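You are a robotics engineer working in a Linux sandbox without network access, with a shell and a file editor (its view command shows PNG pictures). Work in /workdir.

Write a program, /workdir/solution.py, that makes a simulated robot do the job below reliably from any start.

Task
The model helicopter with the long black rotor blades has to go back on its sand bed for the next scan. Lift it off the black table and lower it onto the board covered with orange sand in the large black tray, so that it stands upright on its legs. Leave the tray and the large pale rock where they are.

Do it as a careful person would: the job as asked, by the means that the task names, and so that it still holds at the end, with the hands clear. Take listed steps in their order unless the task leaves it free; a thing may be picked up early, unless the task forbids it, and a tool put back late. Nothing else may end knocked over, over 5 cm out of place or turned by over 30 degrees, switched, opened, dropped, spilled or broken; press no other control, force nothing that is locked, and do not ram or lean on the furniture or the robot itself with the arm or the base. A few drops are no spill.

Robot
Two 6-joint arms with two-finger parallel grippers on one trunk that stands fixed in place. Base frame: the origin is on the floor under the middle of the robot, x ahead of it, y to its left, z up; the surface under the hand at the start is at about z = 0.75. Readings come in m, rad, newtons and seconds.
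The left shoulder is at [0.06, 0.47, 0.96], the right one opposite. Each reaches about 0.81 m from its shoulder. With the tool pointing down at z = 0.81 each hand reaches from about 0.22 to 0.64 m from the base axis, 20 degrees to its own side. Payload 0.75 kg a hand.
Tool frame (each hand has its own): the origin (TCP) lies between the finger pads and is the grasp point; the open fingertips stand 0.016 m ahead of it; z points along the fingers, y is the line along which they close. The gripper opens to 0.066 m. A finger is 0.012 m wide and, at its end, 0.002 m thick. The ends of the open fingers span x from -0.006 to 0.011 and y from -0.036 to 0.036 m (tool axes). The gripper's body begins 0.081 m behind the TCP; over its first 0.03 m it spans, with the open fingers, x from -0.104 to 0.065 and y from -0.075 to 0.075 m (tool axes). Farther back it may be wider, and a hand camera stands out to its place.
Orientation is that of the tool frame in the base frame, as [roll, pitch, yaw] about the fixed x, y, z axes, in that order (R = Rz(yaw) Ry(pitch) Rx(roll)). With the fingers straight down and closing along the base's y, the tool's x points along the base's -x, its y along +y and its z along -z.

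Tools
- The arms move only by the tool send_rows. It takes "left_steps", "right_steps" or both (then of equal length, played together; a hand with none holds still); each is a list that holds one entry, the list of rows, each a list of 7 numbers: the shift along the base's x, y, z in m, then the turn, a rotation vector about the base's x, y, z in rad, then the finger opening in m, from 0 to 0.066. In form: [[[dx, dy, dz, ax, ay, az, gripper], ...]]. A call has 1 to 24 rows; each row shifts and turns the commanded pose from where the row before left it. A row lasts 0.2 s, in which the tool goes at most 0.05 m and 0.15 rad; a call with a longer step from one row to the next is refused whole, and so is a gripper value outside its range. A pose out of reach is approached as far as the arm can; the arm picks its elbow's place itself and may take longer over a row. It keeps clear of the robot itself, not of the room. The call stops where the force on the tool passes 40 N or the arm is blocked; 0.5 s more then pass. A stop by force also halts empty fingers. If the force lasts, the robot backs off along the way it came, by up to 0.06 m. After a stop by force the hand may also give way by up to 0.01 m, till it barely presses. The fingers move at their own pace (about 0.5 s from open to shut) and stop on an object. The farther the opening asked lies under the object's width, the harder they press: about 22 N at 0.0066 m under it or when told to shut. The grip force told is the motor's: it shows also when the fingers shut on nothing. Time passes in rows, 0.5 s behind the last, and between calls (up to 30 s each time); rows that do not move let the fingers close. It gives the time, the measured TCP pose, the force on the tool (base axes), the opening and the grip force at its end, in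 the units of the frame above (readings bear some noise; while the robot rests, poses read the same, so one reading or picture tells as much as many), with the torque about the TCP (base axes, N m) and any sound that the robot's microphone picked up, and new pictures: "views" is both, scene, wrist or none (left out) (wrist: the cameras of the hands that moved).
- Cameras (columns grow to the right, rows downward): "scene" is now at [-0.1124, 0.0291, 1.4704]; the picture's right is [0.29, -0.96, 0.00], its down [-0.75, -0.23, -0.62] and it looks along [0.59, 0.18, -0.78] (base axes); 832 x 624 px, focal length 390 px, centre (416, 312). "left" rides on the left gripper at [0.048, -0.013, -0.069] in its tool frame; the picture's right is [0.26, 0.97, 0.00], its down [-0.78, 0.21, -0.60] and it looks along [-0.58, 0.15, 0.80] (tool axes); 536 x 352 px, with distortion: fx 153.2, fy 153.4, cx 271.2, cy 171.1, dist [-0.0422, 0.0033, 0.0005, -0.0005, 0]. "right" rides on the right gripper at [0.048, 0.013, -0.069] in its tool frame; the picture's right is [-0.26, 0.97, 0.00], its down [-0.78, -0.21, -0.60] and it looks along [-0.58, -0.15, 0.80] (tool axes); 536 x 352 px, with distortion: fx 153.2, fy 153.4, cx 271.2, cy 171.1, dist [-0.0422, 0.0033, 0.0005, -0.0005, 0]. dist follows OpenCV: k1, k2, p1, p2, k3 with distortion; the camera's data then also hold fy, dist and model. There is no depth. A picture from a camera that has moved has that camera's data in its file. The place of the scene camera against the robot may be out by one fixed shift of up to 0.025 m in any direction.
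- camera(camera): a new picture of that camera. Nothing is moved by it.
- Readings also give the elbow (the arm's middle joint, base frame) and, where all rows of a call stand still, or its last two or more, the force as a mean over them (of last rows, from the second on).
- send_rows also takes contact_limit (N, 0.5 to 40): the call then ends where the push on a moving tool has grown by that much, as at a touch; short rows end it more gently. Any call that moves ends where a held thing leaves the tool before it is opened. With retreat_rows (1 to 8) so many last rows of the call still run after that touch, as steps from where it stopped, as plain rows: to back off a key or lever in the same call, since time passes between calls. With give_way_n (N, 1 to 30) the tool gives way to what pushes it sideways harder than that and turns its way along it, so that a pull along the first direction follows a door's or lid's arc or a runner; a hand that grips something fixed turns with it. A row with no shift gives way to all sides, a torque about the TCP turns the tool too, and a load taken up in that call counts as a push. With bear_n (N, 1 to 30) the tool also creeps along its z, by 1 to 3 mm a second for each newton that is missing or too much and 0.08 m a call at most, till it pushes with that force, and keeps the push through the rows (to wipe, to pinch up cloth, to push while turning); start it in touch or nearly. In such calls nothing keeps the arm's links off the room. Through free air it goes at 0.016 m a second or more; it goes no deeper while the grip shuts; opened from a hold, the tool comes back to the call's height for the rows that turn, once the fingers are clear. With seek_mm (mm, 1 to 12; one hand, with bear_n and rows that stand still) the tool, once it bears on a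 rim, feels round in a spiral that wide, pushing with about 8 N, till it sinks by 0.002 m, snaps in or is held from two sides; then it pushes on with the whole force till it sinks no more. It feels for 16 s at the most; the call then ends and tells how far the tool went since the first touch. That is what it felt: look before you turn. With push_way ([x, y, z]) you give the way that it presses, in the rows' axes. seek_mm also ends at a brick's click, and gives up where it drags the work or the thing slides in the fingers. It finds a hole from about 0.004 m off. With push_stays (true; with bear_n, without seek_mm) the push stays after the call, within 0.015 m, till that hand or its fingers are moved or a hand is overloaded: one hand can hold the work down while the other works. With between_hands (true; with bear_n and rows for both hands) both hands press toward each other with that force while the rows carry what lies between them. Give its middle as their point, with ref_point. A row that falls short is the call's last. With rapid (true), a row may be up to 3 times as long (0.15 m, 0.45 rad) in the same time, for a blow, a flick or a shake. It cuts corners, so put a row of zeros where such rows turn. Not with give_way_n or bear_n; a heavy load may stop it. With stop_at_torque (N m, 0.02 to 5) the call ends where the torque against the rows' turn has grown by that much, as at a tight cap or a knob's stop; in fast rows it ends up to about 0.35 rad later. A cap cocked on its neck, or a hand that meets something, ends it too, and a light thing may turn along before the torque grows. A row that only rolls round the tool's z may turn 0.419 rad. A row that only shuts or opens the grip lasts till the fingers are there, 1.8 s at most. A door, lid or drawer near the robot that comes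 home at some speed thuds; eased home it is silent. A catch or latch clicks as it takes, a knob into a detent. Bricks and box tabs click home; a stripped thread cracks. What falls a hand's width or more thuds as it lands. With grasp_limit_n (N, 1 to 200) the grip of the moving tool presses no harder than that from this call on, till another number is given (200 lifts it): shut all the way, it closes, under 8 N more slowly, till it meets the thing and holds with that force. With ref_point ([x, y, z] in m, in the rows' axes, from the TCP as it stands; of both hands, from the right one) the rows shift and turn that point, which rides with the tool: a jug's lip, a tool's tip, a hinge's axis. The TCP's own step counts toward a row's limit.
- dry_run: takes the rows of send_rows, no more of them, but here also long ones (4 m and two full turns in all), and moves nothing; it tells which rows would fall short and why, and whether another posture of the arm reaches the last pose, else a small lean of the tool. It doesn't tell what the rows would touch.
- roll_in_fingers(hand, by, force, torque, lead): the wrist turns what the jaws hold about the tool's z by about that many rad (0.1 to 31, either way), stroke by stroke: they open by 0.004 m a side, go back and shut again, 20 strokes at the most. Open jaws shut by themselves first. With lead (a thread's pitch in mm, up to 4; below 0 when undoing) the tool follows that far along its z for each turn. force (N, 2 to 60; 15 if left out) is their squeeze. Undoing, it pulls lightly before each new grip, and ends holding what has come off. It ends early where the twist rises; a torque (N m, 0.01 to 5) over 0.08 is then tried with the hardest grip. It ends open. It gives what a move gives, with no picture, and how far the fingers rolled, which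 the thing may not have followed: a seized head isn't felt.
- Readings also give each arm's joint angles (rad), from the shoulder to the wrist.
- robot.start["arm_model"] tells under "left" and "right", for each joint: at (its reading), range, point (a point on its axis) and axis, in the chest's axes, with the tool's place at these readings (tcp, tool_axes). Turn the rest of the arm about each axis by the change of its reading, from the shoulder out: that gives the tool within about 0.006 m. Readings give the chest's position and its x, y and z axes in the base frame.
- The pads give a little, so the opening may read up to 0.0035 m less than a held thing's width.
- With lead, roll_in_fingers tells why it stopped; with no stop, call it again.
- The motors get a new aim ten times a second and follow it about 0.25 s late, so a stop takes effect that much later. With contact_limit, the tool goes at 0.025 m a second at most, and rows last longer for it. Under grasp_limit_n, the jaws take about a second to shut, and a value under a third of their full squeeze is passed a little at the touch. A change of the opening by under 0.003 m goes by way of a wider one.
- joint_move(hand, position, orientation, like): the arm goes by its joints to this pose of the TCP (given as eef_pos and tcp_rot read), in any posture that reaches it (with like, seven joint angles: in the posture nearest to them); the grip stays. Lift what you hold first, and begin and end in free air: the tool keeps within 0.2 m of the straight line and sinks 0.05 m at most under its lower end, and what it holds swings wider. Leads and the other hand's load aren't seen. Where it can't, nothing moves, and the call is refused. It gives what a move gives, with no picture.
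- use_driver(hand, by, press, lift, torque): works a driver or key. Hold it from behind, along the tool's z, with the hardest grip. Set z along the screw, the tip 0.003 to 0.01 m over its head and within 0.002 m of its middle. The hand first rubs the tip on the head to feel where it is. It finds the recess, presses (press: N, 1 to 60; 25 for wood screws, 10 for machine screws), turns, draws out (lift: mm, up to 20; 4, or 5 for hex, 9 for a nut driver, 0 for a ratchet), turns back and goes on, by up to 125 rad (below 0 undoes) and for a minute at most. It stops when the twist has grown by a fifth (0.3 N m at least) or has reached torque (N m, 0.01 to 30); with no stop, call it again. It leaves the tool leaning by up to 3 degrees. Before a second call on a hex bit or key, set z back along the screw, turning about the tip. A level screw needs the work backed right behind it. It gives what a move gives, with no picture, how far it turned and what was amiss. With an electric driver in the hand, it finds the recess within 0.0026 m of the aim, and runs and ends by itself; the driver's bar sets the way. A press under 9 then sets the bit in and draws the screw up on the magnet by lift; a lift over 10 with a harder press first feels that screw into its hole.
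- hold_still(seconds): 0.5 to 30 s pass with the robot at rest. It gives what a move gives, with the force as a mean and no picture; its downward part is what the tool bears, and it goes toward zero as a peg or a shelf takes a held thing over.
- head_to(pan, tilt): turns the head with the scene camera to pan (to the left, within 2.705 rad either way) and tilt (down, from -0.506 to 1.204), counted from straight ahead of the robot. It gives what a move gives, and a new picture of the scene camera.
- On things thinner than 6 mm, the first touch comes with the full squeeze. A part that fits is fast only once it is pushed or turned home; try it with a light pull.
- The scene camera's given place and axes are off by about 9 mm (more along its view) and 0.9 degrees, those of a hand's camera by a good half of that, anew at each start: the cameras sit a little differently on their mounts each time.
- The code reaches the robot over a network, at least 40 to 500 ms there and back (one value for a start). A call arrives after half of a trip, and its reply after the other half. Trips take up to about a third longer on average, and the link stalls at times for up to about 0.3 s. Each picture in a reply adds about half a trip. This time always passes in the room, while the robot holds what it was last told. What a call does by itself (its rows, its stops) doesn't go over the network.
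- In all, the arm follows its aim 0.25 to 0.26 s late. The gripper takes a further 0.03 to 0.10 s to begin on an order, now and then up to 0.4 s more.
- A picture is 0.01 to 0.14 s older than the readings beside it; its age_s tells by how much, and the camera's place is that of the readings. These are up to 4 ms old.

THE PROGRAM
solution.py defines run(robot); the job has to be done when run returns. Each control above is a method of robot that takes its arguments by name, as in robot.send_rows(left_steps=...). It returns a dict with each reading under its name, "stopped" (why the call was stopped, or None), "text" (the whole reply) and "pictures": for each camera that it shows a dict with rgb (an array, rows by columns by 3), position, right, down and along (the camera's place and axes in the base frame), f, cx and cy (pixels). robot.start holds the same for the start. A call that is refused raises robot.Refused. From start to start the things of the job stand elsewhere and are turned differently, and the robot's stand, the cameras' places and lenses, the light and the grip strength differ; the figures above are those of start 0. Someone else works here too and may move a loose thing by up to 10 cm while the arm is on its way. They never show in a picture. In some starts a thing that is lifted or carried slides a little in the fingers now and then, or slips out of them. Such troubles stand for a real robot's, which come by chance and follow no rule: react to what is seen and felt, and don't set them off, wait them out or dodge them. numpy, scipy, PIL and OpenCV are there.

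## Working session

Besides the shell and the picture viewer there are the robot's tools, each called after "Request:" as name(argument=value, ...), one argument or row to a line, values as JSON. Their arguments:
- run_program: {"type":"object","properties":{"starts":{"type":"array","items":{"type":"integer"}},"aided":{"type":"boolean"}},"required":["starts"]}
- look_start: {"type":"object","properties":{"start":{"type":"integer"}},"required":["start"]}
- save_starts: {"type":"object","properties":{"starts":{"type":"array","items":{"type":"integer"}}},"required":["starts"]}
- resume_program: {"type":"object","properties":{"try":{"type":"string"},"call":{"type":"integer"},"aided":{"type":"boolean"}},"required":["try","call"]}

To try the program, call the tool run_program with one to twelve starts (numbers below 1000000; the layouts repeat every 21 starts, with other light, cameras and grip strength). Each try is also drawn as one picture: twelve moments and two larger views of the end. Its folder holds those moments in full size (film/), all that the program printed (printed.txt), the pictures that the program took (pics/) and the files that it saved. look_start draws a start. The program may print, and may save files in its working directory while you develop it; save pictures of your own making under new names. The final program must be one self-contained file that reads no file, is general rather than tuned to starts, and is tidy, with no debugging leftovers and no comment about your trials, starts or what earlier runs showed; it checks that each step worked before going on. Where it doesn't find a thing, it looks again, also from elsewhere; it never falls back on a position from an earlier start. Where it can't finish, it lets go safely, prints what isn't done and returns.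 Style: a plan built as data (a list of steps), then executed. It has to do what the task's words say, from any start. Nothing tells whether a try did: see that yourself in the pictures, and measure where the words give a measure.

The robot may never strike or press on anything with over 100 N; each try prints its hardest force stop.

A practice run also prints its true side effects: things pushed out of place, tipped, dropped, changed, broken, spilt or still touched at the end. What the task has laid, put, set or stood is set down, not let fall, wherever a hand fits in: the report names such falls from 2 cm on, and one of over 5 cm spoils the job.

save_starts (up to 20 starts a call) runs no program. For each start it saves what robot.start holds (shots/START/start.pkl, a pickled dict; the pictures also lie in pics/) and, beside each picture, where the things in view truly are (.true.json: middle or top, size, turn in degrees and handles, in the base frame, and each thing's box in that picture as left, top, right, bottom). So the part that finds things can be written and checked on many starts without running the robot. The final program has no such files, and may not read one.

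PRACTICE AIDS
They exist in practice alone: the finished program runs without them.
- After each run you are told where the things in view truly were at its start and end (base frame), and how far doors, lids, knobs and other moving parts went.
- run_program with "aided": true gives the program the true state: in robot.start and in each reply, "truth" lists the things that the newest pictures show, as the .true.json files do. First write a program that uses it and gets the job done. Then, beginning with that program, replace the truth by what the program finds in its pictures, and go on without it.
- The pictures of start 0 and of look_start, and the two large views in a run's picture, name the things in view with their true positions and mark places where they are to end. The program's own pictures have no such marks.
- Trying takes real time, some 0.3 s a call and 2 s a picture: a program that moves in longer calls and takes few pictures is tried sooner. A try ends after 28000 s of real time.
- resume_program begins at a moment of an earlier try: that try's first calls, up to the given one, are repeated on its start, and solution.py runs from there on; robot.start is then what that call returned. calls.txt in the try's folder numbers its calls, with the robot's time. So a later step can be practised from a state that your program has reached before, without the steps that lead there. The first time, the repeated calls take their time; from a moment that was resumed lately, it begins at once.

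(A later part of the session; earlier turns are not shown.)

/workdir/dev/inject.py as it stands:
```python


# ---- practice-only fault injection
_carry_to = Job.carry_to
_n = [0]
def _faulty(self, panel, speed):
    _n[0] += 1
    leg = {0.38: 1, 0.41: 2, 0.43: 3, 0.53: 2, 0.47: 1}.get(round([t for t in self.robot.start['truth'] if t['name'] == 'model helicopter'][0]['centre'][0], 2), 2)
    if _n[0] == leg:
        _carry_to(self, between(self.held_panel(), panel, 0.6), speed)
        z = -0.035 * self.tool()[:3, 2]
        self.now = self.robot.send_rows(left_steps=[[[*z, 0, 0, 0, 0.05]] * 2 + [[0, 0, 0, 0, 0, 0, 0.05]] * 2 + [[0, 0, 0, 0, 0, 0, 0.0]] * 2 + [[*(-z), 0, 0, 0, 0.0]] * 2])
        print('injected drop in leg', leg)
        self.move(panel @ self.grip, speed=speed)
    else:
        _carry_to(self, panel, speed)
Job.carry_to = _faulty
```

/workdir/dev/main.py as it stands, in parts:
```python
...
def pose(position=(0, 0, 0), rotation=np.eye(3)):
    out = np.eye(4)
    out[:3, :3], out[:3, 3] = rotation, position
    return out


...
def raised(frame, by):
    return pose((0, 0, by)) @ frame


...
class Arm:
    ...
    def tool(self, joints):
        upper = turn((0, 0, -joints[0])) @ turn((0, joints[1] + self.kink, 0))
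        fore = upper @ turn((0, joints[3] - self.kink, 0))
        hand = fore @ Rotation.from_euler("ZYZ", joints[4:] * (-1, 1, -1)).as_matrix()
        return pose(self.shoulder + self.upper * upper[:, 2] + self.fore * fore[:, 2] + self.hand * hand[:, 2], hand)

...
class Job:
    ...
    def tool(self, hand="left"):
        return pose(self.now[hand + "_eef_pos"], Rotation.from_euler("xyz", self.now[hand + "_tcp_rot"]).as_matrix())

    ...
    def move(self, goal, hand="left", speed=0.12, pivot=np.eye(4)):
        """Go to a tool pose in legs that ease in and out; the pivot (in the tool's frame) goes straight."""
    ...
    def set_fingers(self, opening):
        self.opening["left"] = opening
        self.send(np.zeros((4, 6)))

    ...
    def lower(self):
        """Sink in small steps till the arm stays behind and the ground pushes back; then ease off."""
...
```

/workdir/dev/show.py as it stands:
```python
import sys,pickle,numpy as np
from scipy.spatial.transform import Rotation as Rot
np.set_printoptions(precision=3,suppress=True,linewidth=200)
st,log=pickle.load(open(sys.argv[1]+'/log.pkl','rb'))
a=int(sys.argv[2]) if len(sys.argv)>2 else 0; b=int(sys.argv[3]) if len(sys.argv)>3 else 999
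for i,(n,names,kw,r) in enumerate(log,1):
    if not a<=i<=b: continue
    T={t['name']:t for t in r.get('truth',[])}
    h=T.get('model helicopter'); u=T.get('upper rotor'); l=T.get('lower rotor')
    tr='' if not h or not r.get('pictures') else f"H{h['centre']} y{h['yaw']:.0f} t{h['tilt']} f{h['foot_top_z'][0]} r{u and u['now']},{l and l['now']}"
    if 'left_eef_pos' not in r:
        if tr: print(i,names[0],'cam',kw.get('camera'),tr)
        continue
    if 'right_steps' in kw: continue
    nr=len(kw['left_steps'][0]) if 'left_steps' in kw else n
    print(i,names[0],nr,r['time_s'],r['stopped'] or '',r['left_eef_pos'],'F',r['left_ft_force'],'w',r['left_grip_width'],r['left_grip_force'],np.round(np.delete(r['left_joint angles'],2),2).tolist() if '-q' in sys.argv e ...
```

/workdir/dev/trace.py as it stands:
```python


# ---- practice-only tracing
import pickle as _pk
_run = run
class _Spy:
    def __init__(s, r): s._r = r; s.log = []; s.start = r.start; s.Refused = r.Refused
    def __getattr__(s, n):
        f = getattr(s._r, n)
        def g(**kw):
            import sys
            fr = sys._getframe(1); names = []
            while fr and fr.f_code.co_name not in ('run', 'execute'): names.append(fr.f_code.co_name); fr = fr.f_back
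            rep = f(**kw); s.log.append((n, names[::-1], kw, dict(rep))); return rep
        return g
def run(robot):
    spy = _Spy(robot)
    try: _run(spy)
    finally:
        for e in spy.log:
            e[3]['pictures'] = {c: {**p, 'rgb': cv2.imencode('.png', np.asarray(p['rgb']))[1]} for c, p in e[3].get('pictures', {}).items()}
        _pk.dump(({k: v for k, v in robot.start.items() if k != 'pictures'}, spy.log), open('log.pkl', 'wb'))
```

Request:
run_program(
  starts=[0,8,10,4],
  aided=true,
)

```text
start 0: the program ran to its end; ended at 101 s after 55 calls; force stops 0; side effects: none; picture: runs/011_start0/film.png
truly, at the start (base frame, m): model helicopter middle [0.38, 0.312, 0.869], turned -132.0 degrees; sandy wooden board top [0.557, -0.094, 0.767], turned -91.0 degrees; upper rotor middle [0.382, 0.301, 0.927], turned to 0.0 degrees (shut 0.0, open 360.0); tape strip middle [0.28, 0.024, 0.75], turned -90.0 degrees; lower rotor middle [0.381, 0.305, 0.897], turned to -0.0 degrees (shut 0.0, open 360.0); tape strip middle [0.363, 0.117, 0.75], turned 0.0 degrees; wooden board middle [0.557, -0.094, 0.768], turned -91.0 degrees; black tray middle [0.557, -0.094, 0.772], turned -91.0 degrees; lens flap middle [0.299, -0.341, 0.9], turned to 170.0 degrees (shut 0.0, open 170.0); zoom ring middle [0.308, -0.39, 0.8], turned to 0.0 degrees (shut 0.0, open 70.0); shutter button middle [0.35, -0.425, 0.839], slid to -0.0 (shut 0.0, open 0.002); battery lid middle [0.382, -0.43, 0.827], turned to -0.0 degrees (shut 0.0, open 110.0); battery lid latch middle [0.404, -0.419, 0.806], slid to 0.0 (shut 0.0, open 0.014); camera middle [0.326, -0.412, 0.804], turned -170.0 degrees; camera power switch middle [0.358, -0.461, 0.843], slid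 to 0.0 (shut 0.0, open 0.01)
truly, at the end (base frame, m): model helicopter middle [0.559, -0.097, 0.894], turned -91.0 degrees; sandy wooden board top [0.557, -0.094, 0.767], turned -91.0 degrees; lens flap middle [0.299, -0.341, 0.9], turned to 170.0 degrees (shut 0.0, open 170.0); mode dial middle [0.28, -0.462, 0.844], turned to 0.0 degrees (shut 0.0, open 120.0); camera power switch middle [0.358, -0.461, 0.843], slid to 0.0 (shut 0.0, open 0.01); shutter button middle [0.35, -0.425, 0.839], slid to -0.0 (shut 0.0, open 0.002); battery lid middle [0.382, -0.43, 0.827], turned to -0.0 degrees (shut 0.0, open 110.0); camera middle [0.326, -0.412, 0.804], turned -170.0 degrees; zoom ring middle [0.308, -0.39, 0.8], turned to 0.0 degrees (shut 0.0, open 70.0); battery lid latch middle [0.404, -0.419, 0.806], slid to 0.0 (shut 0.0, open 0.014)
truly, parts that move: upper rotor turns from 0 (shut) to 360 (open) degrees: 0 at the start, 0 to 3.7 on the way, 3.2 at the end; lower rotor turns from 0 (shut) to 360 (open) degrees: -0 at the start, -0.4 to 2 on the way, 1.4 at the end; lens flap turns from 0 (shut) to 170 (open) degrees: 170 at the start, 170 to 170 on the way, 170 at the end; zoom ring turns from 0 (shut) to 70 (open) degrees: 0 at the start, 0 to 0 on the way, 0 at the end; shutter button slides from 0 (shut) to 2 (open) mm: -0 at the start, -0 to -0 on the way, -0 at the end; battery lid turns from 0 (shut) to 110 (open) degrees: -0 at the start, -0 to -0 on the way, -0 at the end; battery lid latch slides from 0 (shut) to 14 (open) mm: 0 at the start, 0 to 0 on the way, 0 at the end; camera power switch slides from 0 (shut) to 10 (open) mm: 0 at the start, 0 to 0 on the way, 0 at the end
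injected drop in leg 1
Done: it stands with its feet 36 mm inside the sand's edge, leaning by 1.7 degrees.

start 8: the program ran to its end; ended at 91 s after 52 calls; force stops 0; side effects: none; picture: runs/011_start8/film.png
truly, at the start (base frame, m): model helicopter middle [0.407, 0.321, 0.869], turned 122.0 degrees; sandy wooden board top [0.557, -0.094, 0.767], turned -91.0 degrees; upper rotor middle [0.396, 0.322, 0.927], turned to 0.0 degrees (shut 0.0, open 360.0); lower rotor middle [0.401, 0.322, 0.897], turned to -0.0 degrees (shut 0.0, open 360.0); lens flap middle [0.299, -0.341, 0.9], turned to 170.0 degrees (shut 0.0, open 170.0); tape strip middle [0.279, 0.025, 0.75], turned -90.0 degrees; tape strip middle [0.363, 0.117, 0.75], turned 0.0 degrees; wooden board middle [0.557, -0.094, 0.768], turned -91.0 degrees; black tray middle [0.557, -0.094, 0.772], turned -91.0 degrees; zoom ring middle [0.308, -0.39, 0.8], turned to 0.0 degrees (shut 0.0, open 70.0); shutter button middle [0.35, -0.425, 0.839], slid to -0.0 (shut 0.0, open 0.002); battery lid middle [0.383, -0.43, 0.827], turned to -0.0 degrees (shut 0.0, open 110.0); battery lid latch middle [0.404, -0.419, 0.806], slid to 0.0 (shut 0.0, open 0.014); camera middle [0.326, -0.412, 0.804], turned -170.0 degrees; camera power switch middle [0.358, -0.46, 0.843], slid to 0.0 (shut 0.0, open 0.01); mode dial middle [0.28, -0.462, 0.844], turned to 0.0 degrees (shut 0.0, open 120.0)
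truly, at the end (base frame, m): model helicopter middle [0.569, -0.094, 0.893], turned 90.0 degrees; sandy wooden board top [0.557, -0.094, 0.767], turned -91.0 degrees; lens flap middle [0.299, -0.341, 0.9], turned to 170.0 degrees (shut 0.0, open 170.0); mode dial middle [0.28, -0.462, 0.844], turned to 0.0 degrees (shut 0.0, open 120.0); camera power switch middle [0.358, -0.46, 0.843], slid to 0.0 (shut 0.0, open 0.01); shutter button middle [0.35, -0.425, 0.839], slid to -0.0 (shut 0.0, open 0.002); battery lid middle [0.383, -0.43, 0.827], turned to -0.0 degrees (shut 0.0, open 110.0); camera middle [0.326, -0.412, 0.804], turned -170.0 degrees; zoom ring middle [0.308, -0.39, 0.8], turned to 0.0 degrees (shut 0.0, open 70.0)
truly, parts that move: upper rotor turns from 0 (shut) to 360 (open) degrees: 0 at the start, -10 to 0 on the way, -9.9 at the end; lower rotor turns from 0 (shut) to 360 (open) degrees: -0 at the start, -0 to 18.1 on the way, 18.1 at the end; lens flap turns from 0 (shut) to 170 (open) degrees: 170 at the start, 170 to 170 on the way, 170 at the end; zoom ring turns from 0 (shut) to 70 (open) degrees: 0 at the start, 0 to 0 on the way, 0 at the end; shutter button slides from 0 (shut) to 2 (open) mm: -0 at the start, -0 to -0 on the way, -0 at the end; battery lid turns from 0 (shut) to 110 (open) degrees: -0 at the start, -0 to -0 on the way, -0 at the end; battery lid latch slides from 0 (shut) to 14 (open) mm: 0 at the start, 0 to 0 on the way, 0 at the end; camera power switch slides from 0 (shut) to 10 (open) mm: 0 at the start, 0 to 0 on the way, 0 at the end
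injected drop in leg 2
Done: it stands with its feet 38 mm inside the sand's edge, leaning by 0.8 degrees.

start 10: the program ran to its end; ended at 104 s after 51 calls; force stops 0; side effects: none; picture: runs/011_start10/film.png
truly, at the start (base frame, m): model helicopter middle [0.432, 0.373, 0.869], turned -84.0 degrees; sandy wooden board top [0.557, -0.044, 0.767], turned -91.0 degrees; upper rotor middle [0.441, 0.367, 0.927], turned to 0.0 degrees (shut 0.0, open 360.0); lower rotor middle [0.438, 0.369, 0.897], turned to -0.0 degrees (shut 0.0, open 360.0); camera power switch middle [0.358, -0.41, 0.843], slid to 0.0 (shut 0.0, open 0.01); shutter button middle [0.35, -0.375, 0.839], slid to -0.0 (shut 0.0, open 0.002); battery lid middle [0.383, -0.38, 0.827], turned to -0.0 degrees (shut 0.0, open 110.0); mode dial middle [0.28, -0.412, 0.844], turned to 0.0 degrees (shut 0.0, open 120.0); lens flap middle [0.299, -0.291, 0.9], turned to 170.0 degrees (shut 0.0, open 170.0); battery lid latch middle [0.404, -0.369, 0.806], slid to 0.0 (shut 0.0, open 0.014); camera middle [0.326, -0.362, 0.804], turned -170.0 degrees; zoom ring middle [0.308, -0.34, 0.8], turned to 0.0 degrees (shut 0.0, open 70.0); tape strip middle [0.363, 0.167, 0.75], turned 0.0 degrees; large rock middle [0.7, -0.373, 0.783], turned -90.0 degrees; tape strip middle [0.279, 0.075, 0.75], turned -90.0 degrees
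truly, at the end (base frame, m): model helicopter middle [0.565, -0.046, 0.893], turned -90.0 degrees; sandy wooden board top [0.557, -0.044, 0.767], turned -91.0 degrees; mode dial middle [0.28, -0.412, 0.844], turned to 0.0 degrees (shut 0.0, open 120.0); camera power switch middle [0.358, -0.41, 0.843], slid to 0.0 (shut 0.0, open 0.01); lens flap middle [0.299, -0.291, 0.9], turned to 170.0 degrees (shut 0.0, open 170.0); shutter button middle [0.35, -0.375, 0.839], slid to -0.0 (shut 0.0, open 0.002); battery lid middle [0.383, -0.38, 0.827], turned to -0.0 degrees (shut 0.0, open 110.0); camera middle [0.326, -0.362, 0.804], turned -170.0 degrees; zoom ring middle [0.308, -0.34, 0.8], turned to 0.0 degrees (shut 0.0, open 70.0)
truly, parts that move: upper rotor turns from 0 (shut) to 360 (open) degrees: 0 at the start, 0 to 10 on the way, 10 at the end; lower rotor turns from 0 (shut) to 360 (open) degrees: -0 at the start, -0 to 10 on the way, 9.9 at the end; camera power switch slides from 0 (shut) to 10 (open) mm: 0 at the start, 0 to 0 on the way, 0 at the end; shutter button slides from 0 (shut) to 2 (open) mm: -0 at the start, -0 to -0 on the way, -0 at the end; battery lid turns from 0 (shut) to 110 (open) degrees: -0 at the start, -0 to -0 on the way, -0 at the end; mode dial turns from 0 (shut) to 120 (open) degrees: 0 at the start, 0 to 0 on the way, 0 at the end; lens flap turns from 0 (shut) to 170 (open) degrees: 170 at the start, 170 to 170 on the way, 170 at the end; battery lid latch slides from 0 (shut) to 14 (open) mm: 0 at the start, 0 to 0 on the way, 0 at the end
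injected drop in leg 3
Done: it stands with its feet 40 mm inside the sand's edge, leaning by 1.1 degrees.

start 4: the program ran to its end; ended at 101 s after 52 calls; force stops 0; side effects: none; picture: runs/011_start4/film.png
truly, at the start (base frame, m): model helicopter middle [0.533, 0.289, 0.869], turned -32.0 degrees; sandy wooden board top [0.557, -0.144, 0.767], turned -91.0 degrees; tape strip middle [0.279, -0.026, 0.75], turned -90.0 degrees; upper rotor middle [0.543, 0.292, 0.927], turned to 0.0 degrees (shut 0.0, open 360.0); lower rotor middle [0.539, 0.291, 0.897], turned to -0.0 degrees (shut 0.0, open 360.0); tape strip middle [0.363, 0.067, 0.75], turned 0.0 degrees; lens flap middle [0.299, -0.391, 0.9], turned to 170.0 degrees (shut 0.0, open 170.0); wooden board middle [0.557, -0.144, 0.768], turned -91.0 degrees; black tray middle [0.557, -0.144, 0.772], turned -91.0 degrees; zoom ring middle [0.308, -0.44, 0.8], turned to 0.0 degrees (shut 0.0, open 70.0); shutter button middle [0.35, -0.475, 0.839], slid to -0.0 (shut 0.0, open 0.002); battery lid middle [0.382, -0.48, 0.827], turned to -0.0 degrees (shut 0.0, open 110.0); battery lid latch middle [0.404, -0.469, 0.806], slid to 0.0 (shut 0.0, open 0.014); camera middle [0.326, -0.462, 0.804], turned -170.0 degrees; camera power switch middle [0.357, -0.511, 0.843], slid to 0.0 (shut 0.0, open 0.01); mode dial middle [0.28, -0.512, 0.844], turned to 0.0 degrees (shut 0.0, open 120.0)
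truly, at the end (base frame, m): model helicopter middle [0.535, -0.137, 0.892], turned -88.0 degrees; sandy wooden board top [0.557, -0.144, 0.767], turned -91.0 degrees; lens flap middle [0.299, -0.391, 0.9], turned to 170.0 degrees (shut 0.0, open 170.0); mode dial middle [0.28, -0.512, 0.844], turned to 0.0 degrees (shut 0.0, open 120.0); camera power switch middle [0.357, -0.511, 0.843], slid to 0.0 (shut 0.0, open 0.01); shutter button middle [0.35, -0.475, 0.839], slid to -0.0 (shut 0.0, open 0.002); battery lid middle [0.382, -0.48, 0.827], turned to -0.0 degrees (shut 0.0, open 110.0); camera middle [0.326, -0.462, 0.804], turned -170.0 degrees; zoom ring middle [0.308, -0.44, 0.8], turned to 0.0 degrees (shut 0.0, open 70.0)
truly, parts that move: upper rotor turns from 0 (shut) to 360 (open) degrees: 0 at the start, -0.3 to 17.8 on the way, 15.1 at the end; lower rotor turns from 0 (shut) to 360 (open) degrees: -0 at the start, -0.3 to 28.5 on the way, 28.3 at the end; lens flap turns from 0 (shut) to 170 (open) degrees: 170 at the start, 170 to 170 on the way, 170 at the end; zoom ring turns from 0 (shut) to 70 (open) degrees: 0 at the start, 0 to 0 on the way, 0 at the end; shutter button slides from 0 (shut) to 2 (open) mm: -0 at the start, -0 to -0 on the way, -0 at the end; battery lid turns from 0 (shut) to 110 (open) degrees: -0 at the start, -0 to -0 on the way, -0 at the end; battery lid latch slides from 0 (shut) to 14 (open) mm: 0 at the start, 0 to 0 on the way, 0 at the end; camera power switch slides from 0 (shut) to 10 (open) mm: 0 at the start, 0 to 0 on the way, 0 at the end
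injected drop in leg 2
Done: it stands with its feet 26 mm inside the sand's edge, leaning by 0.3 degrees.
```

```bash
cd /workdir && ls runs | tail -6 && tail -25 solution.py | head -8 && grep -c "fault injection" solution.py dev/main.py; python dev/show.py runs/011_start8 18 32 | cut -c1-170
```

```text
010_start747
010_start854
011_start0
011_start10
011_start4
011_start8
    else:
        _carry_to(self, panel, speed)
Job.carry_to = _faulty


# ---- practice-only tracing
import pickle as _pk
_run = run
solution.py:1
dev/main.py:0
18 pinch 4 35.6  [0.3692, 0.3725, 0.9764] F [5.6, 2.1, -1.3] w 0.0027 33.2  
19 lift 12 38.6  [0.3704, 0.3727, 1.0523] F [-1.5, -0.5, -16.9] w 0.0027 32.7  
20 lift 2 39.6  [0.3686, 0.372, 1.0576] F [0.2, 1.4, -14.9] w 0.0027 33.0  
21 lift cam scene H[0.403, 0.323, 0.957] y122 t2 f0.833 r-0.2,0.5
22 carry 13 43.4  [0.4313, 0.242, 1.0467] F [-13.8, 6.2, -2.0] w 0.0027 32.8  
23 carry cam scene H[0.456, 0.187, 0.946] y112 t2 f0.822 r-0.5,0.7
24 carry 9 46.4  [0.4692, 0.1613, 1.0476] F [-15.8, 6.7, -2.1] w 0.0027 32.8  
25 carry 8 48.8  [0.468, 0.1606, 1.0462] F [-13.7, 6.8, -1.6] w 0.0027 33.3  
26 carry 6 50.5  [0.4929, 0.1076, 1.0526] F [-15.5, 9.5, -2.1] w 0.0027 32.9  
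27 carry cam scene H[0.495, 0.05, 0.951] y86 t3 f0.823 r-9.7,17.8
28 carry 14 54.5  [0.5606, -0.0278, 1.0395] F [-20.7, 17.5, -1.4] w 0.0027 32.5  
29 carry cam scene H[0.565, -0.088, 0.938] y89 t1 f0.816 r-10.0,18.1
30 aim cam scene H[0.565, -0.088, 0.938] y89 t1 f0.816 r-10.0,18.1
31 aim 4 56.5  [0.5665, -0.0307, 1.0256] F [-20.0, 15.0, 1.2] w 0.0027 32.7  
32 aim cam scene H[0.571, -0.092, 0.926] y90 t1 f0.805 r-9.9,18.0
```

```bash
cd /workdir && python - <<'E'
s=open('dev/inject.py').read()
a=s.index("        z = -0.035"); b=s.index("        print('injected")
s=s[:a]+'''        z = -0.05 * self.tool()[:3, 2]
        self.now = self.robot.send_rows(left_steps=[[[0, 0, 0, 0, 0, 0, 0.066]] * 2 + [[*z, 0, 0, 0, 0.066]] * 2 + [[0, 0, 0, 0, 0, 0, 0.066]] * 4], rapid=True)
        self.now = self.robot.send_rows(left_steps=[[[0, 0, 0, 0, 0, 0, 0.0]] * 3 + [[*(-z / 3), 0, 0, 0, 0.0]] * 6])
'''+s[b:].replace("leg)","leg, self.now['left_grip_width'])",1)
open('dev/inject.py','w').write(s)
E
cat dev/main.py dev/inject.py dev/trace.py > solution.py; python -c "import solution"; cat dev/inject.py | tail -14
```

```text
_n = [0]
def _faulty(self, panel, speed):
    _n[0] += 1
    leg = {0.38: 1, 0.41: 2, 0.43: 3, 0.53: 2, 0.47: 1}.get(round([t for t in self.robot.start['truth'] if t['name'] == 'model helicopter'][0]['centre'][0], 2), 2)
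    if _n[0] == leg:
        _carry_to(self, between(self.held_panel(), panel, 0.6), speed)
        z = -0.05 * self.tool()[:3, 2]
        self.now = self.robot.send_rows(left_steps=[[[0, 0, 0, 0, 0, 0, 0.066]] * 2 + [[*z, 0, 0, 0, 0.066]] * 2 + [[0, 0, 0, 0, 0, 0, 0.066]] * 4], rapid=True)
        self.now = self.robot.send_rows(left_steps=[[[0, 0, 0, 0, 0, 0, 0.0]] * 3 + [[*(-z / 3), 0, 0, 0, 0.0]] * 6])
        print('injected drop in leg', leg, self.now['left_grip_width'])
        self.move(panel @ self.grip, speed=speed)
    else:
        _carry_to(self, panel, speed)
Job.carry_to = _faulty
```

Request:
run_program(
  starts=[0,8,10],
  aided=true,
)

```text
start 0: the program ran to its end; ended at 100 s after 54 calls; force stops 0; side effects: none; picture: runs/012_start0/film.png
truly, at the start (base frame, m): model helicopter middle [0.38, 0.312, 0.869], turned -132.0 degrees; sandy wooden board top [0.557, -0.094, 0.767], turned -91.0 degrees; upper rotor middle [0.382, 0.301, 0.927], turned to 0.0 degrees (shut 0.0, open 360.0); tape strip middle [0.28, 0.024, 0.75], turned -90.0 degrees; lower rotor middle [0.381, 0.305, 0.897], turned to -0.0 degrees (shut 0.0, open 360.0); tape strip middle [0.363, 0.117, 0.75], turned 0.0 degrees; wooden board middle [0.557, -0.094, 0.768], turned -91.0 degrees; black tray middle [0.557, -0.094, 0.772], turned -91.0 degrees; lens flap middle [0.299, -0.341, 0.9], turned to 170.0 degrees (shut 0.0, open 170.0); zoom ring middle [0.308, -0.39, 0.8], turned to 0.0 degrees (shut 0.0, open 70.0); shutter button middle [0.35, -0.425, 0.839], slid to -0.0 (shut 0.0, open 0.002); battery lid middle [0.382, -0.43, 0.827], turned to -0.0 degrees (shut 0.0, open 110.0); battery lid latch middle [0.404, -0.419, 0.806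], slid to 0.0 (shut 0.0, open 0.014); camera middle [0.326, -0.412, 0.804], turned -170.0 degrees; camera power switch middle [0.358, -0.461, 0.843], slid to 0.0 (shut 0.0, open 0.01)
truly, at the end (base frame, m): model helicopter middle [0.556, -0.091, 0.893], turned -90.0 degrees; sandy wooden board top [0.557, -0.094, 0.767], turned -91.0 degrees; lens flap middle [0.299, -0.341, 0.9], turned to 170.0 degrees (shut 0.0, open 170.0); mode dial middle [0.28, -0.462, 0.844], turned to 0.0 degrees (shut 0.0, open 120.0); camera power switch middle [0.358, -0.461, 0.843], slid to 0.0 (shut 0.0, open 0.01); shutter button middle [0.35, -0.425, 0.839], slid to -0.0 (shut 0.0, open 0.002); battery lid middle [0.382, -0.43, 0.827], turned to -0.0 degrees (shut 0.0, open 110.0); camera middle [0.326, -0.412, 0.804], turned -170.0 degrees; zoom ring middle [0.308, -0.39, 0.8], turned to 0.0 degrees (shut 0.0, open 70.0); battery lid latch middle [0.404, -0.419, 0.806], slid to 0.0 (shut 0.0, open 0.014)
truly, parts that move: upper rotor turns from 0 (shut) to 360 (open) degrees: 0 at the start, -130 to 0.2 on the way, -129.3 at the end; lower rotor turns from 0 (shut) to 360 (open) degrees: -0 at the start, -0.1 to 40.4 on the way, 39.5 at the end; lens flap turns from 0 (shut) to 170 (open) degrees: 170 at the start, 170 to 170 on the way, 170 at the end; zoom ring turns from 0 (shut) to 70 (open) degrees: 0 at the start, 0 to 0 on the way, 0 at the end; shutter button slides from 0 (shut) to 2 (open) mm: -0 at the start, -0 to -0 on the way, -0 at the end; battery lid turns from 0 (shut) to 110 (open) degrees: -0 at the start, -0 to -0 on the way, -0 at the end; battery lid latch slides from 0 (shut) to 14 (open) mm: 0 at the start, 0 to 0 on the way, 0 at the end; camera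 power switch slides from 0 (shut) to 10 (open) mm: 0 at the start, 0 to 0 on the way, 0 at the end
injected drop in leg 1 0.0027
Done: it stands with its feet 37 mm inside the sand's edge, leaning by 1.5 degrees.

start 8: the program ran to its end; ended at 98 s after 52 calls; force stops 0; side effects: none; picture: runs/012_start8/film.png
truly, at the start (base frame, m): model helicopter middle [0.407, 0.321, 0.869], turned 122.0 degrees; sandy wooden board top [0.557, -0.094, 0.767], turned -91.0 degrees; upper rotor middle [0.396, 0.322, 0.927], turned to 0.0 degrees (shut 0.0, open 360.0); lower rotor middle [0.401, 0.322, 0.897], turned to -0.0 degrees (shut 0.0, open 360.0); lens flap middle [0.299, -0.341, 0.9], turned to 170.0 degrees (shut 0.0, open 170.0); tape strip middle [0.279, 0.025, 0.75], turned -90.0 degrees; tape strip middle [0.363, 0.117, 0.75], turned 0.0 degrees; wooden board middle [0.557, -0.094, 0.768], turned -91.0 degrees; black tray middle [0.557, -0.094, 0.772], turned -91.0 degrees; zoom ring middle [0.308, -0.39, 0.8], turned to 0.0 degrees (shut 0.0, open 70.0); shutter button middle [0.35, -0.425, 0.839], slid to -0.0 (shut 0.0, open 0.002); battery lid middle [0.383, -0.43, 0.827], turned to -0.0 degrees (shut 0.0, open 110.0); battery lid latch middle [0.404, -0.419, 0.806], slid to 0.0 (shut 0.0, open 0.014); camera middle [0.326, -0.412, 0.804], turned -170.0 degrees; camera power switch middle [0.358, -0.46, 0.843], slid to 0.0 (shut 0.0, open 0.01); mode dial middle [0.28, -0.462, 0.844], turned to 0.0 degrees (shut 0.0, open 120.0)
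truly, at the end (base frame, m): model helicopter middle [0.567, -0.093, 0.894], turned 90.0 degrees; sandy wooden board top [0.557, -0.094, 0.767], turned -91.0 degrees; lens flap middle [0.299, -0.341, 0.9], turned to 170.0 degrees (shut 0.0, open 170.0); mode dial middle [0.28, -0.462, 0.844], turned to 0.0 degrees (shut 0.0, open 120.0); camera power switch middle [0.358, -0.46, 0.843], slid to 0.0 (shut 0.0, open 0.01); shutter button middle [0.35, -0.425, 0.839], slid to -0.0 (shut 0.0, open 0.002); battery lid middle [0.383, -0.43, 0.827], turned to -0.0 degrees (shut 0.0, open 110.0); camera middle [0.326, -0.412, 0.804], turned -170.0 degrees; zoom ring middle [0.308, -0.39, 0.8], turned to 0.0 degrees (shut 0.0, open 70.0)
truly, parts that move: upper rotor turns from 0 (shut) to 360 (open) degrees: 0 at the start, -13.2 to 0 on the way, -13.1 at the end; lower rotor turns from 0 (shut) to 360 (open) degrees: -0 at the start, -0 to 20.7 on the way, 20.6 at the end; lens flap turns from 0 (shut) to 170 (open) degrees: 170 at the start, 170 to 170 on the way, 170 at the end; zoom ring turns from 0 (shut) to 70 (open) degrees: 0 at the start, 0 to 0 on the way, 0 at the end; shutter button slides from 0 (shut) to 2 (open) mm: -0 at the start, -0 to -0 on the way, -0 at the end; battery lid turns from 0 (shut) to 110 (open) degrees: -0 at the start, -0 to -0 on the way, -0 at the end; battery lid latch slides from 0 (shut) to 14 (open) mm: 0 at the start, 0 to 0 on the way, 0 at the end; camera power switch slides from 0 (shut) to 10 (open) mm: 0 at the start, 0 to 0 on the way, 0 at the end
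injected drop in leg 2 0.0026
Done: it stands with its feet 38 mm inside the sand's edge, leaning by 0.9 degrees.

start 10: the program ran to its end; ended at 109 s after 55 calls; force stops 0; side effects: none; picture: runs/012_start10/film.png
truly, at the start (base frame, m): model helicopter middle [0.432, 0.373, 0.869], turned -84.0 degrees; sandy wooden board top [0.557, -0.044, 0.767], turned -91.0 degrees; upper rotor middle [0.441, 0.367, 0.927], turned to 0.0 degrees (shut 0.0, open 360.0); lower rotor middle [0.438, 0.369, 0.897], turned to -0.0 degrees (shut 0.0, open 360.0); camera power switch middle [0.358, -0.41, 0.843], slid to 0.0 (shut 0.0, open 0.01); shutter button middle [0.35, -0.375, 0.839], slid to -0.0 (shut 0.0, open 0.002); battery lid middle [0.383, -0.38, 0.827], turned to -0.0 degrees (shut 0.0, open 110.0); mode dial middle [0.28, -0.412, 0.844], turned to 0.0 degrees (shut 0.0, open 120.0); lens flap middle [0.299, -0.291, 0.9], turned to 170.0 degrees (shut 0.0, open 170.0); battery lid latch middle [0.404, -0.369, 0.806], slid to 0.0 (shut 0.0, open 0.014); camera middle [0.326, -0.362, 0.804], turned -170.0 degrees; zoom ring middle [0.308, -0.34, 0.8], turned to 0.0 degrees (shut 0.0, open 70.0); tape strip middle [0.363, 0.167, 0.75], turned 0.0 degrees; large rock middle [0.7, -0.373, 0.783], turned -90.0 degrees; tape strip middle [0.279, 0.075, 0.75], turned -90.0 degrees
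truly, at the end (base frame, m): model helicopter middle [0.564, -0.038, 0.893], turned -90.0 degrees; sandy wooden board top [0.557, -0.044, 0.767], turned -91.0 degrees; mode dial middle [0.28, -0.412, 0.844], turned to 0.0 degrees (shut 0.0, open 120.0); camera power switch middle [0.358, -0.41, 0.843], slid to 0.0 (shut 0.0, open 0.01); lens flap middle [0.299, -0.291, 0.9], turned to 170.0 degrees (shut 0.0, open 170.0); shutter button middle [0.35, -0.375, 0.839], slid to -0.0 (shut 0.0, open 0.002); battery lid middle [0.383, -0.38, 0.827], turned to -0.0 degrees (shut 0.0, open 110.0); camera middle [0.326, -0.362, 0.804], turned -170.0 degrees; zoom ring middle [0.308, -0.34, 0.8], turned to 0.0 degrees (shut 0.0, open 70.0)
truly, parts that move: upper rotor turns from 0 (shut) to 360 (open) degrees: 0 at the start, -0.1 to 2.2 on the way, 1.1 at the end; lower rotor turns from 0 (shut) to 360 (open) degrees: -0 at the start, -1.3 to 7.1 on the way, 6.9 at the end; camera power switch slides from 0 (shut) to 10 (open) mm: 0 at the start, 0 to 0 on the way, 0 at the end; shutter button slides from 0 (shut) to 2 (open) mm: -0 at the start, -0 to -0 on the way, -0 at the end; battery lid turns from 0 (shut) to 110 (open) degrees: -0 at the start, -0 to -0 on the way, -0 at the end; mode dial turns from 0 (shut) to 120 (open) degrees: 0 at the start, 0 to 0 on the way, 0 at the end; lens flap turns from 0 (shut) to 170 (open) degrees: 170 at the start, 170 to 170 on the way, 170 at the end; battery lid latch slides from 0 (shut) to 14 (open) mm: 0 at the start, 0 to 0 on the way, 0 at the end
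injected drop in leg 3 0.0026
Done: it stands with its feet 32 mm inside the sand's edge, leaning by 1.0 degrees.
```

```bash
cd /workdir && python dev/show.py runs/012_start0 20 30 | cut -c1-200; python dev/show.py runs/012_start8 23 29 | cut -c1-200; grep -n "^2[0-9] " runs/012_start0/calls.txt | head -8; ls runs/012_start0/film
```

```text
20 lift 2 40.2  [0.3982, 0.35, 1.0736] F [16.3, 2.1, -7.2] w 0.0031 21.6  
21 lift cam scene H[0.383, 0.313, 0.955] y-132 t2 f0.832 r0.1,-0.0
22 carry 9 43.6  [0.4225, 0.2807, 1.0728] F [11.0, 3.5, -6.8] w 0.0031 22.0  
23 carry 8 46.4  [0.4333, 0.3761, 1.0919] F [-13.8, -4.9, -4.7] w 0.0658 0.0  
24 carry 9 49.3  [0.4234, 0.2816, 1.073] F [16.9, 2.5, -1.0] w 0.0027 22.3  
25 carry 6 51.4  [0.4416, 0.2325, 1.0747] F [-6.0, 3.4, -2.0] w 0.0027 22.4  
26 carry cam scene H[0.435, 0.193, 0.956] y-120 t3 f0.827 r-129.8,40.2
27 carry 14 55.9  [0.4905, 0.1076, 1.0648] F [-13.4, 8.2, -0.3] w 0.0027 21.6  
28 carry cam scene H[0.493, 0.066, 0.947] y-105 t4 f0.816 r-129.6,40.0
29 carry 15 60.7  [0.5504, -0.0332, 1.0612] F [-16.0, 17.6, 0.9] w 0.0027 21.7  
30 carry cam scene H[0.562, -0.079, 0.948] y-90 t3 f0.821 r-129.4,39.8
23 carry 9 43.7  [0.4691, 0.1625, 1.0472] F [-15.0, 5.6, -1.9] w 0.0026 32.9  
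24 carry 8 47.1  [0.4381, 0.2501, 1.0357] F [15.0, -4.0, -10.5] w 0.0662 0.1  
25 carry 9 49.9  [0.4693, 0.1634, 1.0481] F [-14.2, 8.0, -1.9] w 0.0026 33.2  
26 carry 7 51.9  [0.4947, 0.1065, 1.0527] F [-15.9, 8.6, -1.6] w 0.0026 33.3  
27 carry cam scene H[0.496, 0.051, 0.951] y83 t3 f0.824 r-12.9,20.5
28 carry 14 57.6  [0.5568, -0.0284, 1.0399] F [-20.9, 17.3, -1.6] w 0.0026 32.8  
29 carry cam scene H[0.565, -0.086, 0.94] y89 t1 f0.817 r-13.2,20.7
20:20 40.2 s send_rows
21:21 40.5 s camera
22:22 43.6 s send_rows
23:23 46.4 s send_rows
24:24 49.3 s send_rows
25:25 51.4 s send_rows
26:26 51.6 s camera
27:27 55.9 s send_rows
00_0s.png
01_12s.png
02_21s.png
03_29s.png
04_39s.png
05_46s.png
06_61s.png
07_64s.png
08_76s.png
09_85s.png
10_97s.png
11_100s.png
```

```bash
cd /workdir && python - <<'E'
s=open('dev/inject.py').read()
a=s.index("        z = -0.05"); b=s.index("        print('injected")
s=s[:a]+'''        back = self.tool()
        self.lower(); self.set_fingers(0.03)
        self.move(self.tool() @ pose((0, 0.002, -0.085)), speed=0.03)
        self.move(raised(self.tool(), back[2, 3] - self.tool()[2, 3]), speed=0.05)
        self.set_fingers(0.0); self.move(back, speed=0.05)
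'''+s[b:]
open('dev/inject.py','w').write(s)
E
cat dev/main.py dev/inject.py dev/trace.py > solution.py; python -c "import solution"
```

```text
(no output)
```

Request:
run_program(
  starts=[0,8,10],
  aided=true,
)

```text
start 0: the program ran to its end; ended at 183 s after 101 calls; force stops 0; side effects: none; picture: runs/013_start0/film.png
truly, at the start (base frame, m): model helicopter middle [0.38, 0.312, 0.869], turned -132.0 degrees; sandy wooden board top [0.557, -0.094, 0.767], turned -91.0 degrees; upper rotor middle [0.382, 0.301, 0.927], turned to 0.0 degrees (shut 0.0, open 360.0); tape strip middle [0.28, 0.024, 0.75], turned -90.0 degrees; lower rotor middle [0.381, 0.305, 0.897], turned to -0.0 degrees (shut 0.0, open 360.0); tape strip middle [0.363, 0.117, 0.75], turned 0.0 degrees; wooden board middle [0.557, -0.094, 0.768], turned -91.0 degrees; black tray middle [0.557, -0.094, 0.772], turned -91.0 degrees; lens flap middle [0.299, -0.341, 0.9], turned to 170.0 degrees (shut 0.0, open 170.0); zoom ring middle [0.308, -0.39, 0.8], turned to 0.0 degrees (shut 0.0, open 70.0); shutter button middle [0.35, -0.425, 0.839], slid to -0.0 (shut 0.0, open 0.002); battery lid middle [0.382, -0.43, 0.827], turned to -0.0 degrees (shut 0.0, open 110.0); battery lid latch middle [0.404, -0.419, 0.806], slid to 0.0 (shut 0.0, open 0.014); camera middle [0.326, -0.412, 0.804], turned -170.0 degrees; camera power switch middle [0.358, -0.461, 0.843], slid to 0.0 (shut 0.0, open 0.01)
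truly, at the end (base frame, m): model helicopter middle [0.555, -0.087, 0.893], turned 180.0 degrees; sandy wooden board top [0.557, -0.094, 0.767], turned -91.0 degrees; lens flap middle [0.299, -0.341, 0.9], turned to 170.0 degrees (shut 0.0, open 170.0); mode dial middle [0.28, -0.462, 0.844], turned to 0.0 degrees (shut 0.0, open 120.0); camera power switch middle [0.358, -0.461, 0.843], slid to 0.0 (shut 0.0, open 0.01); shutter button middle [0.35, -0.425, 0.839], slid to -0.0 (shut 0.0, open 0.002); battery lid middle [0.382, -0.43, 0.827], turned to -0.0 degrees (shut 0.0, open 110.0); camera middle [0.326, -0.412, 0.804], turned -170.0 degrees; zoom ring middle [0.308, -0.39, 0.8], turned to 0.0 degrees (shut 0.0, open 70.0); battery lid latch middle [0.404, -0.419, 0.806], slid to 0.0 (shut 0.0, open 0.014)
truly, parts that move: upper rotor turns from 0 (shut) to 360 (open) degrees: 0 at the start, -6.6 to 0.6 on the way, -5.6 at the end; lower rotor turns from 0 (shut) to 360 (open) degrees: -0 at the start, -0.5 to 6.7 on the way, 5.6 at the end; lens flap turns from 0 (shut) to 170 (open) degrees: 170 at the start, 170 to 170 on the way, 170 at the end; zoom ring turns from 0 (shut) to 70 (open) degrees: 0 at the start, 0 to 0 on the way, 0 at the end; shutter button slides from 0 (shut) to 2 (open) mm: -0 at the start, -0 to -0 on the way, -0 at the end; battery lid turns from 0 (shut) to 110 (open) degrees: -0 at the start, -0 to -0 on the way, -0 at the end; battery lid latch slides from 0 (shut) to 14 (open) mm: 0 at the start, 0 to 0 on the way, 0 at the end; camera power switch slides from 0 (shut) to 10 (open) mm: 0 at the start, 0 to 0 on the way, 0 at the end
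injected drop in leg 1 0.0002
Could not carry it over the tray: the helicopter is not in the hand
Done: it stands with its feet 32 mm inside the sand's edge, leaning by 1.4 degrees.

start 8: the program ran to its end; ended at 148 s after 102 calls; force stops 0; side effects: none; picture: runs/013_start8/film.png
truly, at the start (base frame, m): model helicopter middle [0.407, 0.321, 0.869], turned 122.0 degrees; sandy wooden board top [0.557, -0.094, 0.767], turned -91.0 degrees; upper rotor middle [0.396, 0.322, 0.927], turned to 0.0 degrees (shut 0.0, open 360.0); lower rotor middle [0.401, 0.322, 0.897], turned to -0.0 degrees (shut 0.0, open 360.0); lens flap middle [0.299, -0.341, 0.9], turned to 170.0 degrees (shut 0.0, open 170.0); tape strip middle [0.279, 0.025, 0.75], turned -90.0 degrees; tape strip middle [0.363, 0.117, 0.75], turned 0.0 degrees; wooden board middle [0.557, -0.094, 0.768], turned -91.0 degrees; black tray middle [0.557, -0.094, 0.772], turned -91.0 degrees; zoom ring middle [0.308, -0.39, 0.8], turned to 0.0 degrees (shut 0.0, open 70.0); shutter button middle [0.35, -0.425, 0.839], slid to -0.0 (shut 0.0, open 0.002); battery lid middle [0.383, -0.43, 0.827], turned to -0.0 degrees (shut 0.0, open 110.0); battery lid latch middle [0.404, -0.419, 0.806], slid to 0.0 (shut 0.0, open 0.014); camera middle [0.326, -0.412, 0.804], turned -170.0 degrees; camera power switch middle [0.358, -0.46, 0.843], slid to 0.0 (shut 0.0, open 0.01); mode dial middle [0.28, -0.462, 0.844], turned to 0.0 degrees (shut 0.0, open 120.0)
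truly, at the end (base frame, m): model helicopter middle [0.491, 0.094, 0.881], turned 104.0 degrees; sandy wooden board top [0.557, -0.094, 0.767], turned -91.0 degrees; lens flap middle [0.299, -0.341, 0.9], turned to 170.0 degrees (shut 0.0, open 170.0); mode dial middle [0.28, -0.462, 0.844], turned to 0.0 degrees (shut 0.0, open 120.0); camera power switch middle [0.358, -0.46, 0.843], slid to 0.0 (shut 0.0, open 0.01); shutter button middle [0.35, -0.425, 0.839], slid to -0.0 (shut 0.0, open 0.002); battery lid middle [0.383, -0.43, 0.827], turned to -0.0 degrees (shut 0.0, open 110.0); camera middle [0.326, -0.412, 0.804], turned -170.0 degrees; zoom ring middle [0.308, -0.39, 0.8], turned to 0.0 degrees (shut 0.0, open 70.0)
truly, parts that move: upper rotor turns from 0 (shut) to 360 (open) degrees: 0 at the start, -1.6 to 0 on the way, -1.6 at the end; lower rotor turns from 0 (shut) to 360 (open) degrees: -0 at the start, -0 to 1.7 on the way, 1.7 at the end; lens flap turns from 0 (shut) to 170 (open) degrees: 170 at the start, 170 to 170 on the way, 170 at the end; zoom ring turns from 0 (shut) to 70 (open) degrees: 0 at the start, 0 to 0 on the way, 0 at the end; shutter button slides from 0 (shut) to 2 (open) mm: -0 at the start, -0 to -0 on the way, -0 at the end; battery lid turns from 0 (shut) to 110 (open) degrees: -0 at the start, -0 to -0 on the way, -0 at the end; battery lid latch slides from 0 (shut) to 14 (open) mm: 0 at the start, 0 to 0 on the way, 0 at the end; camera power switch slides from 0 (shut) to 10 (open) mm: 0 at the start, 0 to 0 on the way, 0 at the end
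injected drop in leg 2 0.0
Could not carry it over the tray: the helicopter is not in the hand
Could not measure its panel against the hand: it found no way there; nothing moved
Could not measure its panel against the hand: it found no way there; nothing moved
Could not measure its panel against the hand: it found no way there; nothing moved
Could not measure its panel against the hand: it found no way there; nothing moved
Could not measure its panel against the hand: it found no way there; nothing moved
Could not measure its panel against the hand: it found no way there; nothing moved
Could not measure its panel against the hand: it found no way there; nothing moved
Could not measure its panel against the hand: it found no way there; nothing moved
Could not measure its panel against the hand: it found no way there; nothing moved
Not done: the helicopter is not known to stand upright on the sand.

start 10: the program ran to its end; ended at 193 s after 97 calls; force stops 0; side effects: none; picture: runs/013_start10/film.png
truly, at the start (base frame, m): model helicopter middle [0.432, 0.373, 0.869], turned -84.0 degrees; sandy wooden board top [0.557, -0.044, 0.767], turned -91.0 degrees; upper rotor middle [0.441, 0.367, 0.927], turned to 0.0 degrees (shut 0.0, open 360.0); lower rotor middle [0.438, 0.369, 0.897], turned to -0.0 degrees (shut 0.0, open 360.0); camera power switch middle [0.358, -0.41, 0.843], slid to 0.0 (shut 0.0, open 0.01); shutter button middle [0.35, -0.375, 0.839], slid to -0.0 (shut 0.0, open 0.002); battery lid middle [0.383, -0.38, 0.827], turned to -0.0 degrees (shut 0.0, open 110.0); mode dial middle [0.28, -0.412, 0.844], turned to 0.0 degrees (shut 0.0, open 120.0); lens flap middle [0.299, -0.291, 0.9], turned to 170.0 degrees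 (shut 0.0, open 170.0); battery lid latch middle [0.404, -0.369, 0.806], slid to 0.0 (shut 0.0, open 0.014); camera middle [0.326, -0.362, 0.804], turned -170.0 degrees; zoom ring middle [0.308, -0.34, 0.8], turned to 0.0 degrees (shut 0.0, open 70.0); tape strip middle [0.363, 0.167, 0.75], turned 0.0 degrees; large rock middle [0.7, -0.373, 0.783], turned -90.0 degrees; tape strip middle [0.279, 0.075, 0.75], turned -90.0 degrees
truly, at the end (base frame, m): model helicopter middle [0.548, -0.047, 0.893], turned -91.0 degrees; sandy wooden board top [0.557, -0.044, 0.767], turned -91.0 degrees; mode dial middle [0.28, -0.412, 0.844], turned to 0.0 degrees (shut 0.0, open 120.0); camera power switch middle [0.358, -0.41, 0.843], slid to 0.0 (shut 0.0, open 0.01); lens flap middle [0.299, -0.291, 0.9], turned to 170.0 degrees (shut 0.0, open 170.0); shutter button middle [0.35, -0.375, 0.839], slid to -0.0 (shut 0.0, open 0.002); battery lid middle [0.383, -0.38, 0.827], turned to -0.0 degrees (shut 0.0, open 110.0); camera middle [0.326, -0.362, 0.804], turned -170.0 degrees; zoom ring middle [0.308, -0.34, 0.8], turned to 0.0 degrees (shut 0.0, open 70.0)
truly, parts that move: upper rotor turns from 0 (shut) to 360 (open) degrees: 0 at the start, -0.1 to 4.4 on the way, 4.1 at the end; lower rotor turns from 0 (shut) to 360 (open) degrees: -0 at the start, -4.4 to 0.1 on the way, -4 at the end; camera power switch slides from 0 (shut) to 10 (open) mm: 0 at the start, 0 to 0 on the way, 0 at the end; shutter button slides from 0 (shut) to 2 (open) mm: -0 at the start, -0 to -0 on the way, -0 at the end; battery lid turns from 0 (shut) to 110 (open) degrees: -0 at the start, -0 to -0 on the way, -0 at the end; mode dial turns from 0 (shut) to 120 (open) degrees: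 0 at the start, 0 to 0 on the way, 0 at the end; lens flap turns from 0 (shut) to 170 (open) degrees: 170 at the start, 170 to 170 on the way, 170 at the end; battery lid latch slides from 0 (shut) to 14 (open) mm: 0 at the start, 0 to 0 on the way, 0 at the end
injected drop in leg 3 0.0
Could not carry it over the tray: the helicopter is not in the hand
Done: it stands with its feet 38 mm inside the sand's edge, leaning by 1.1 degrees.
```

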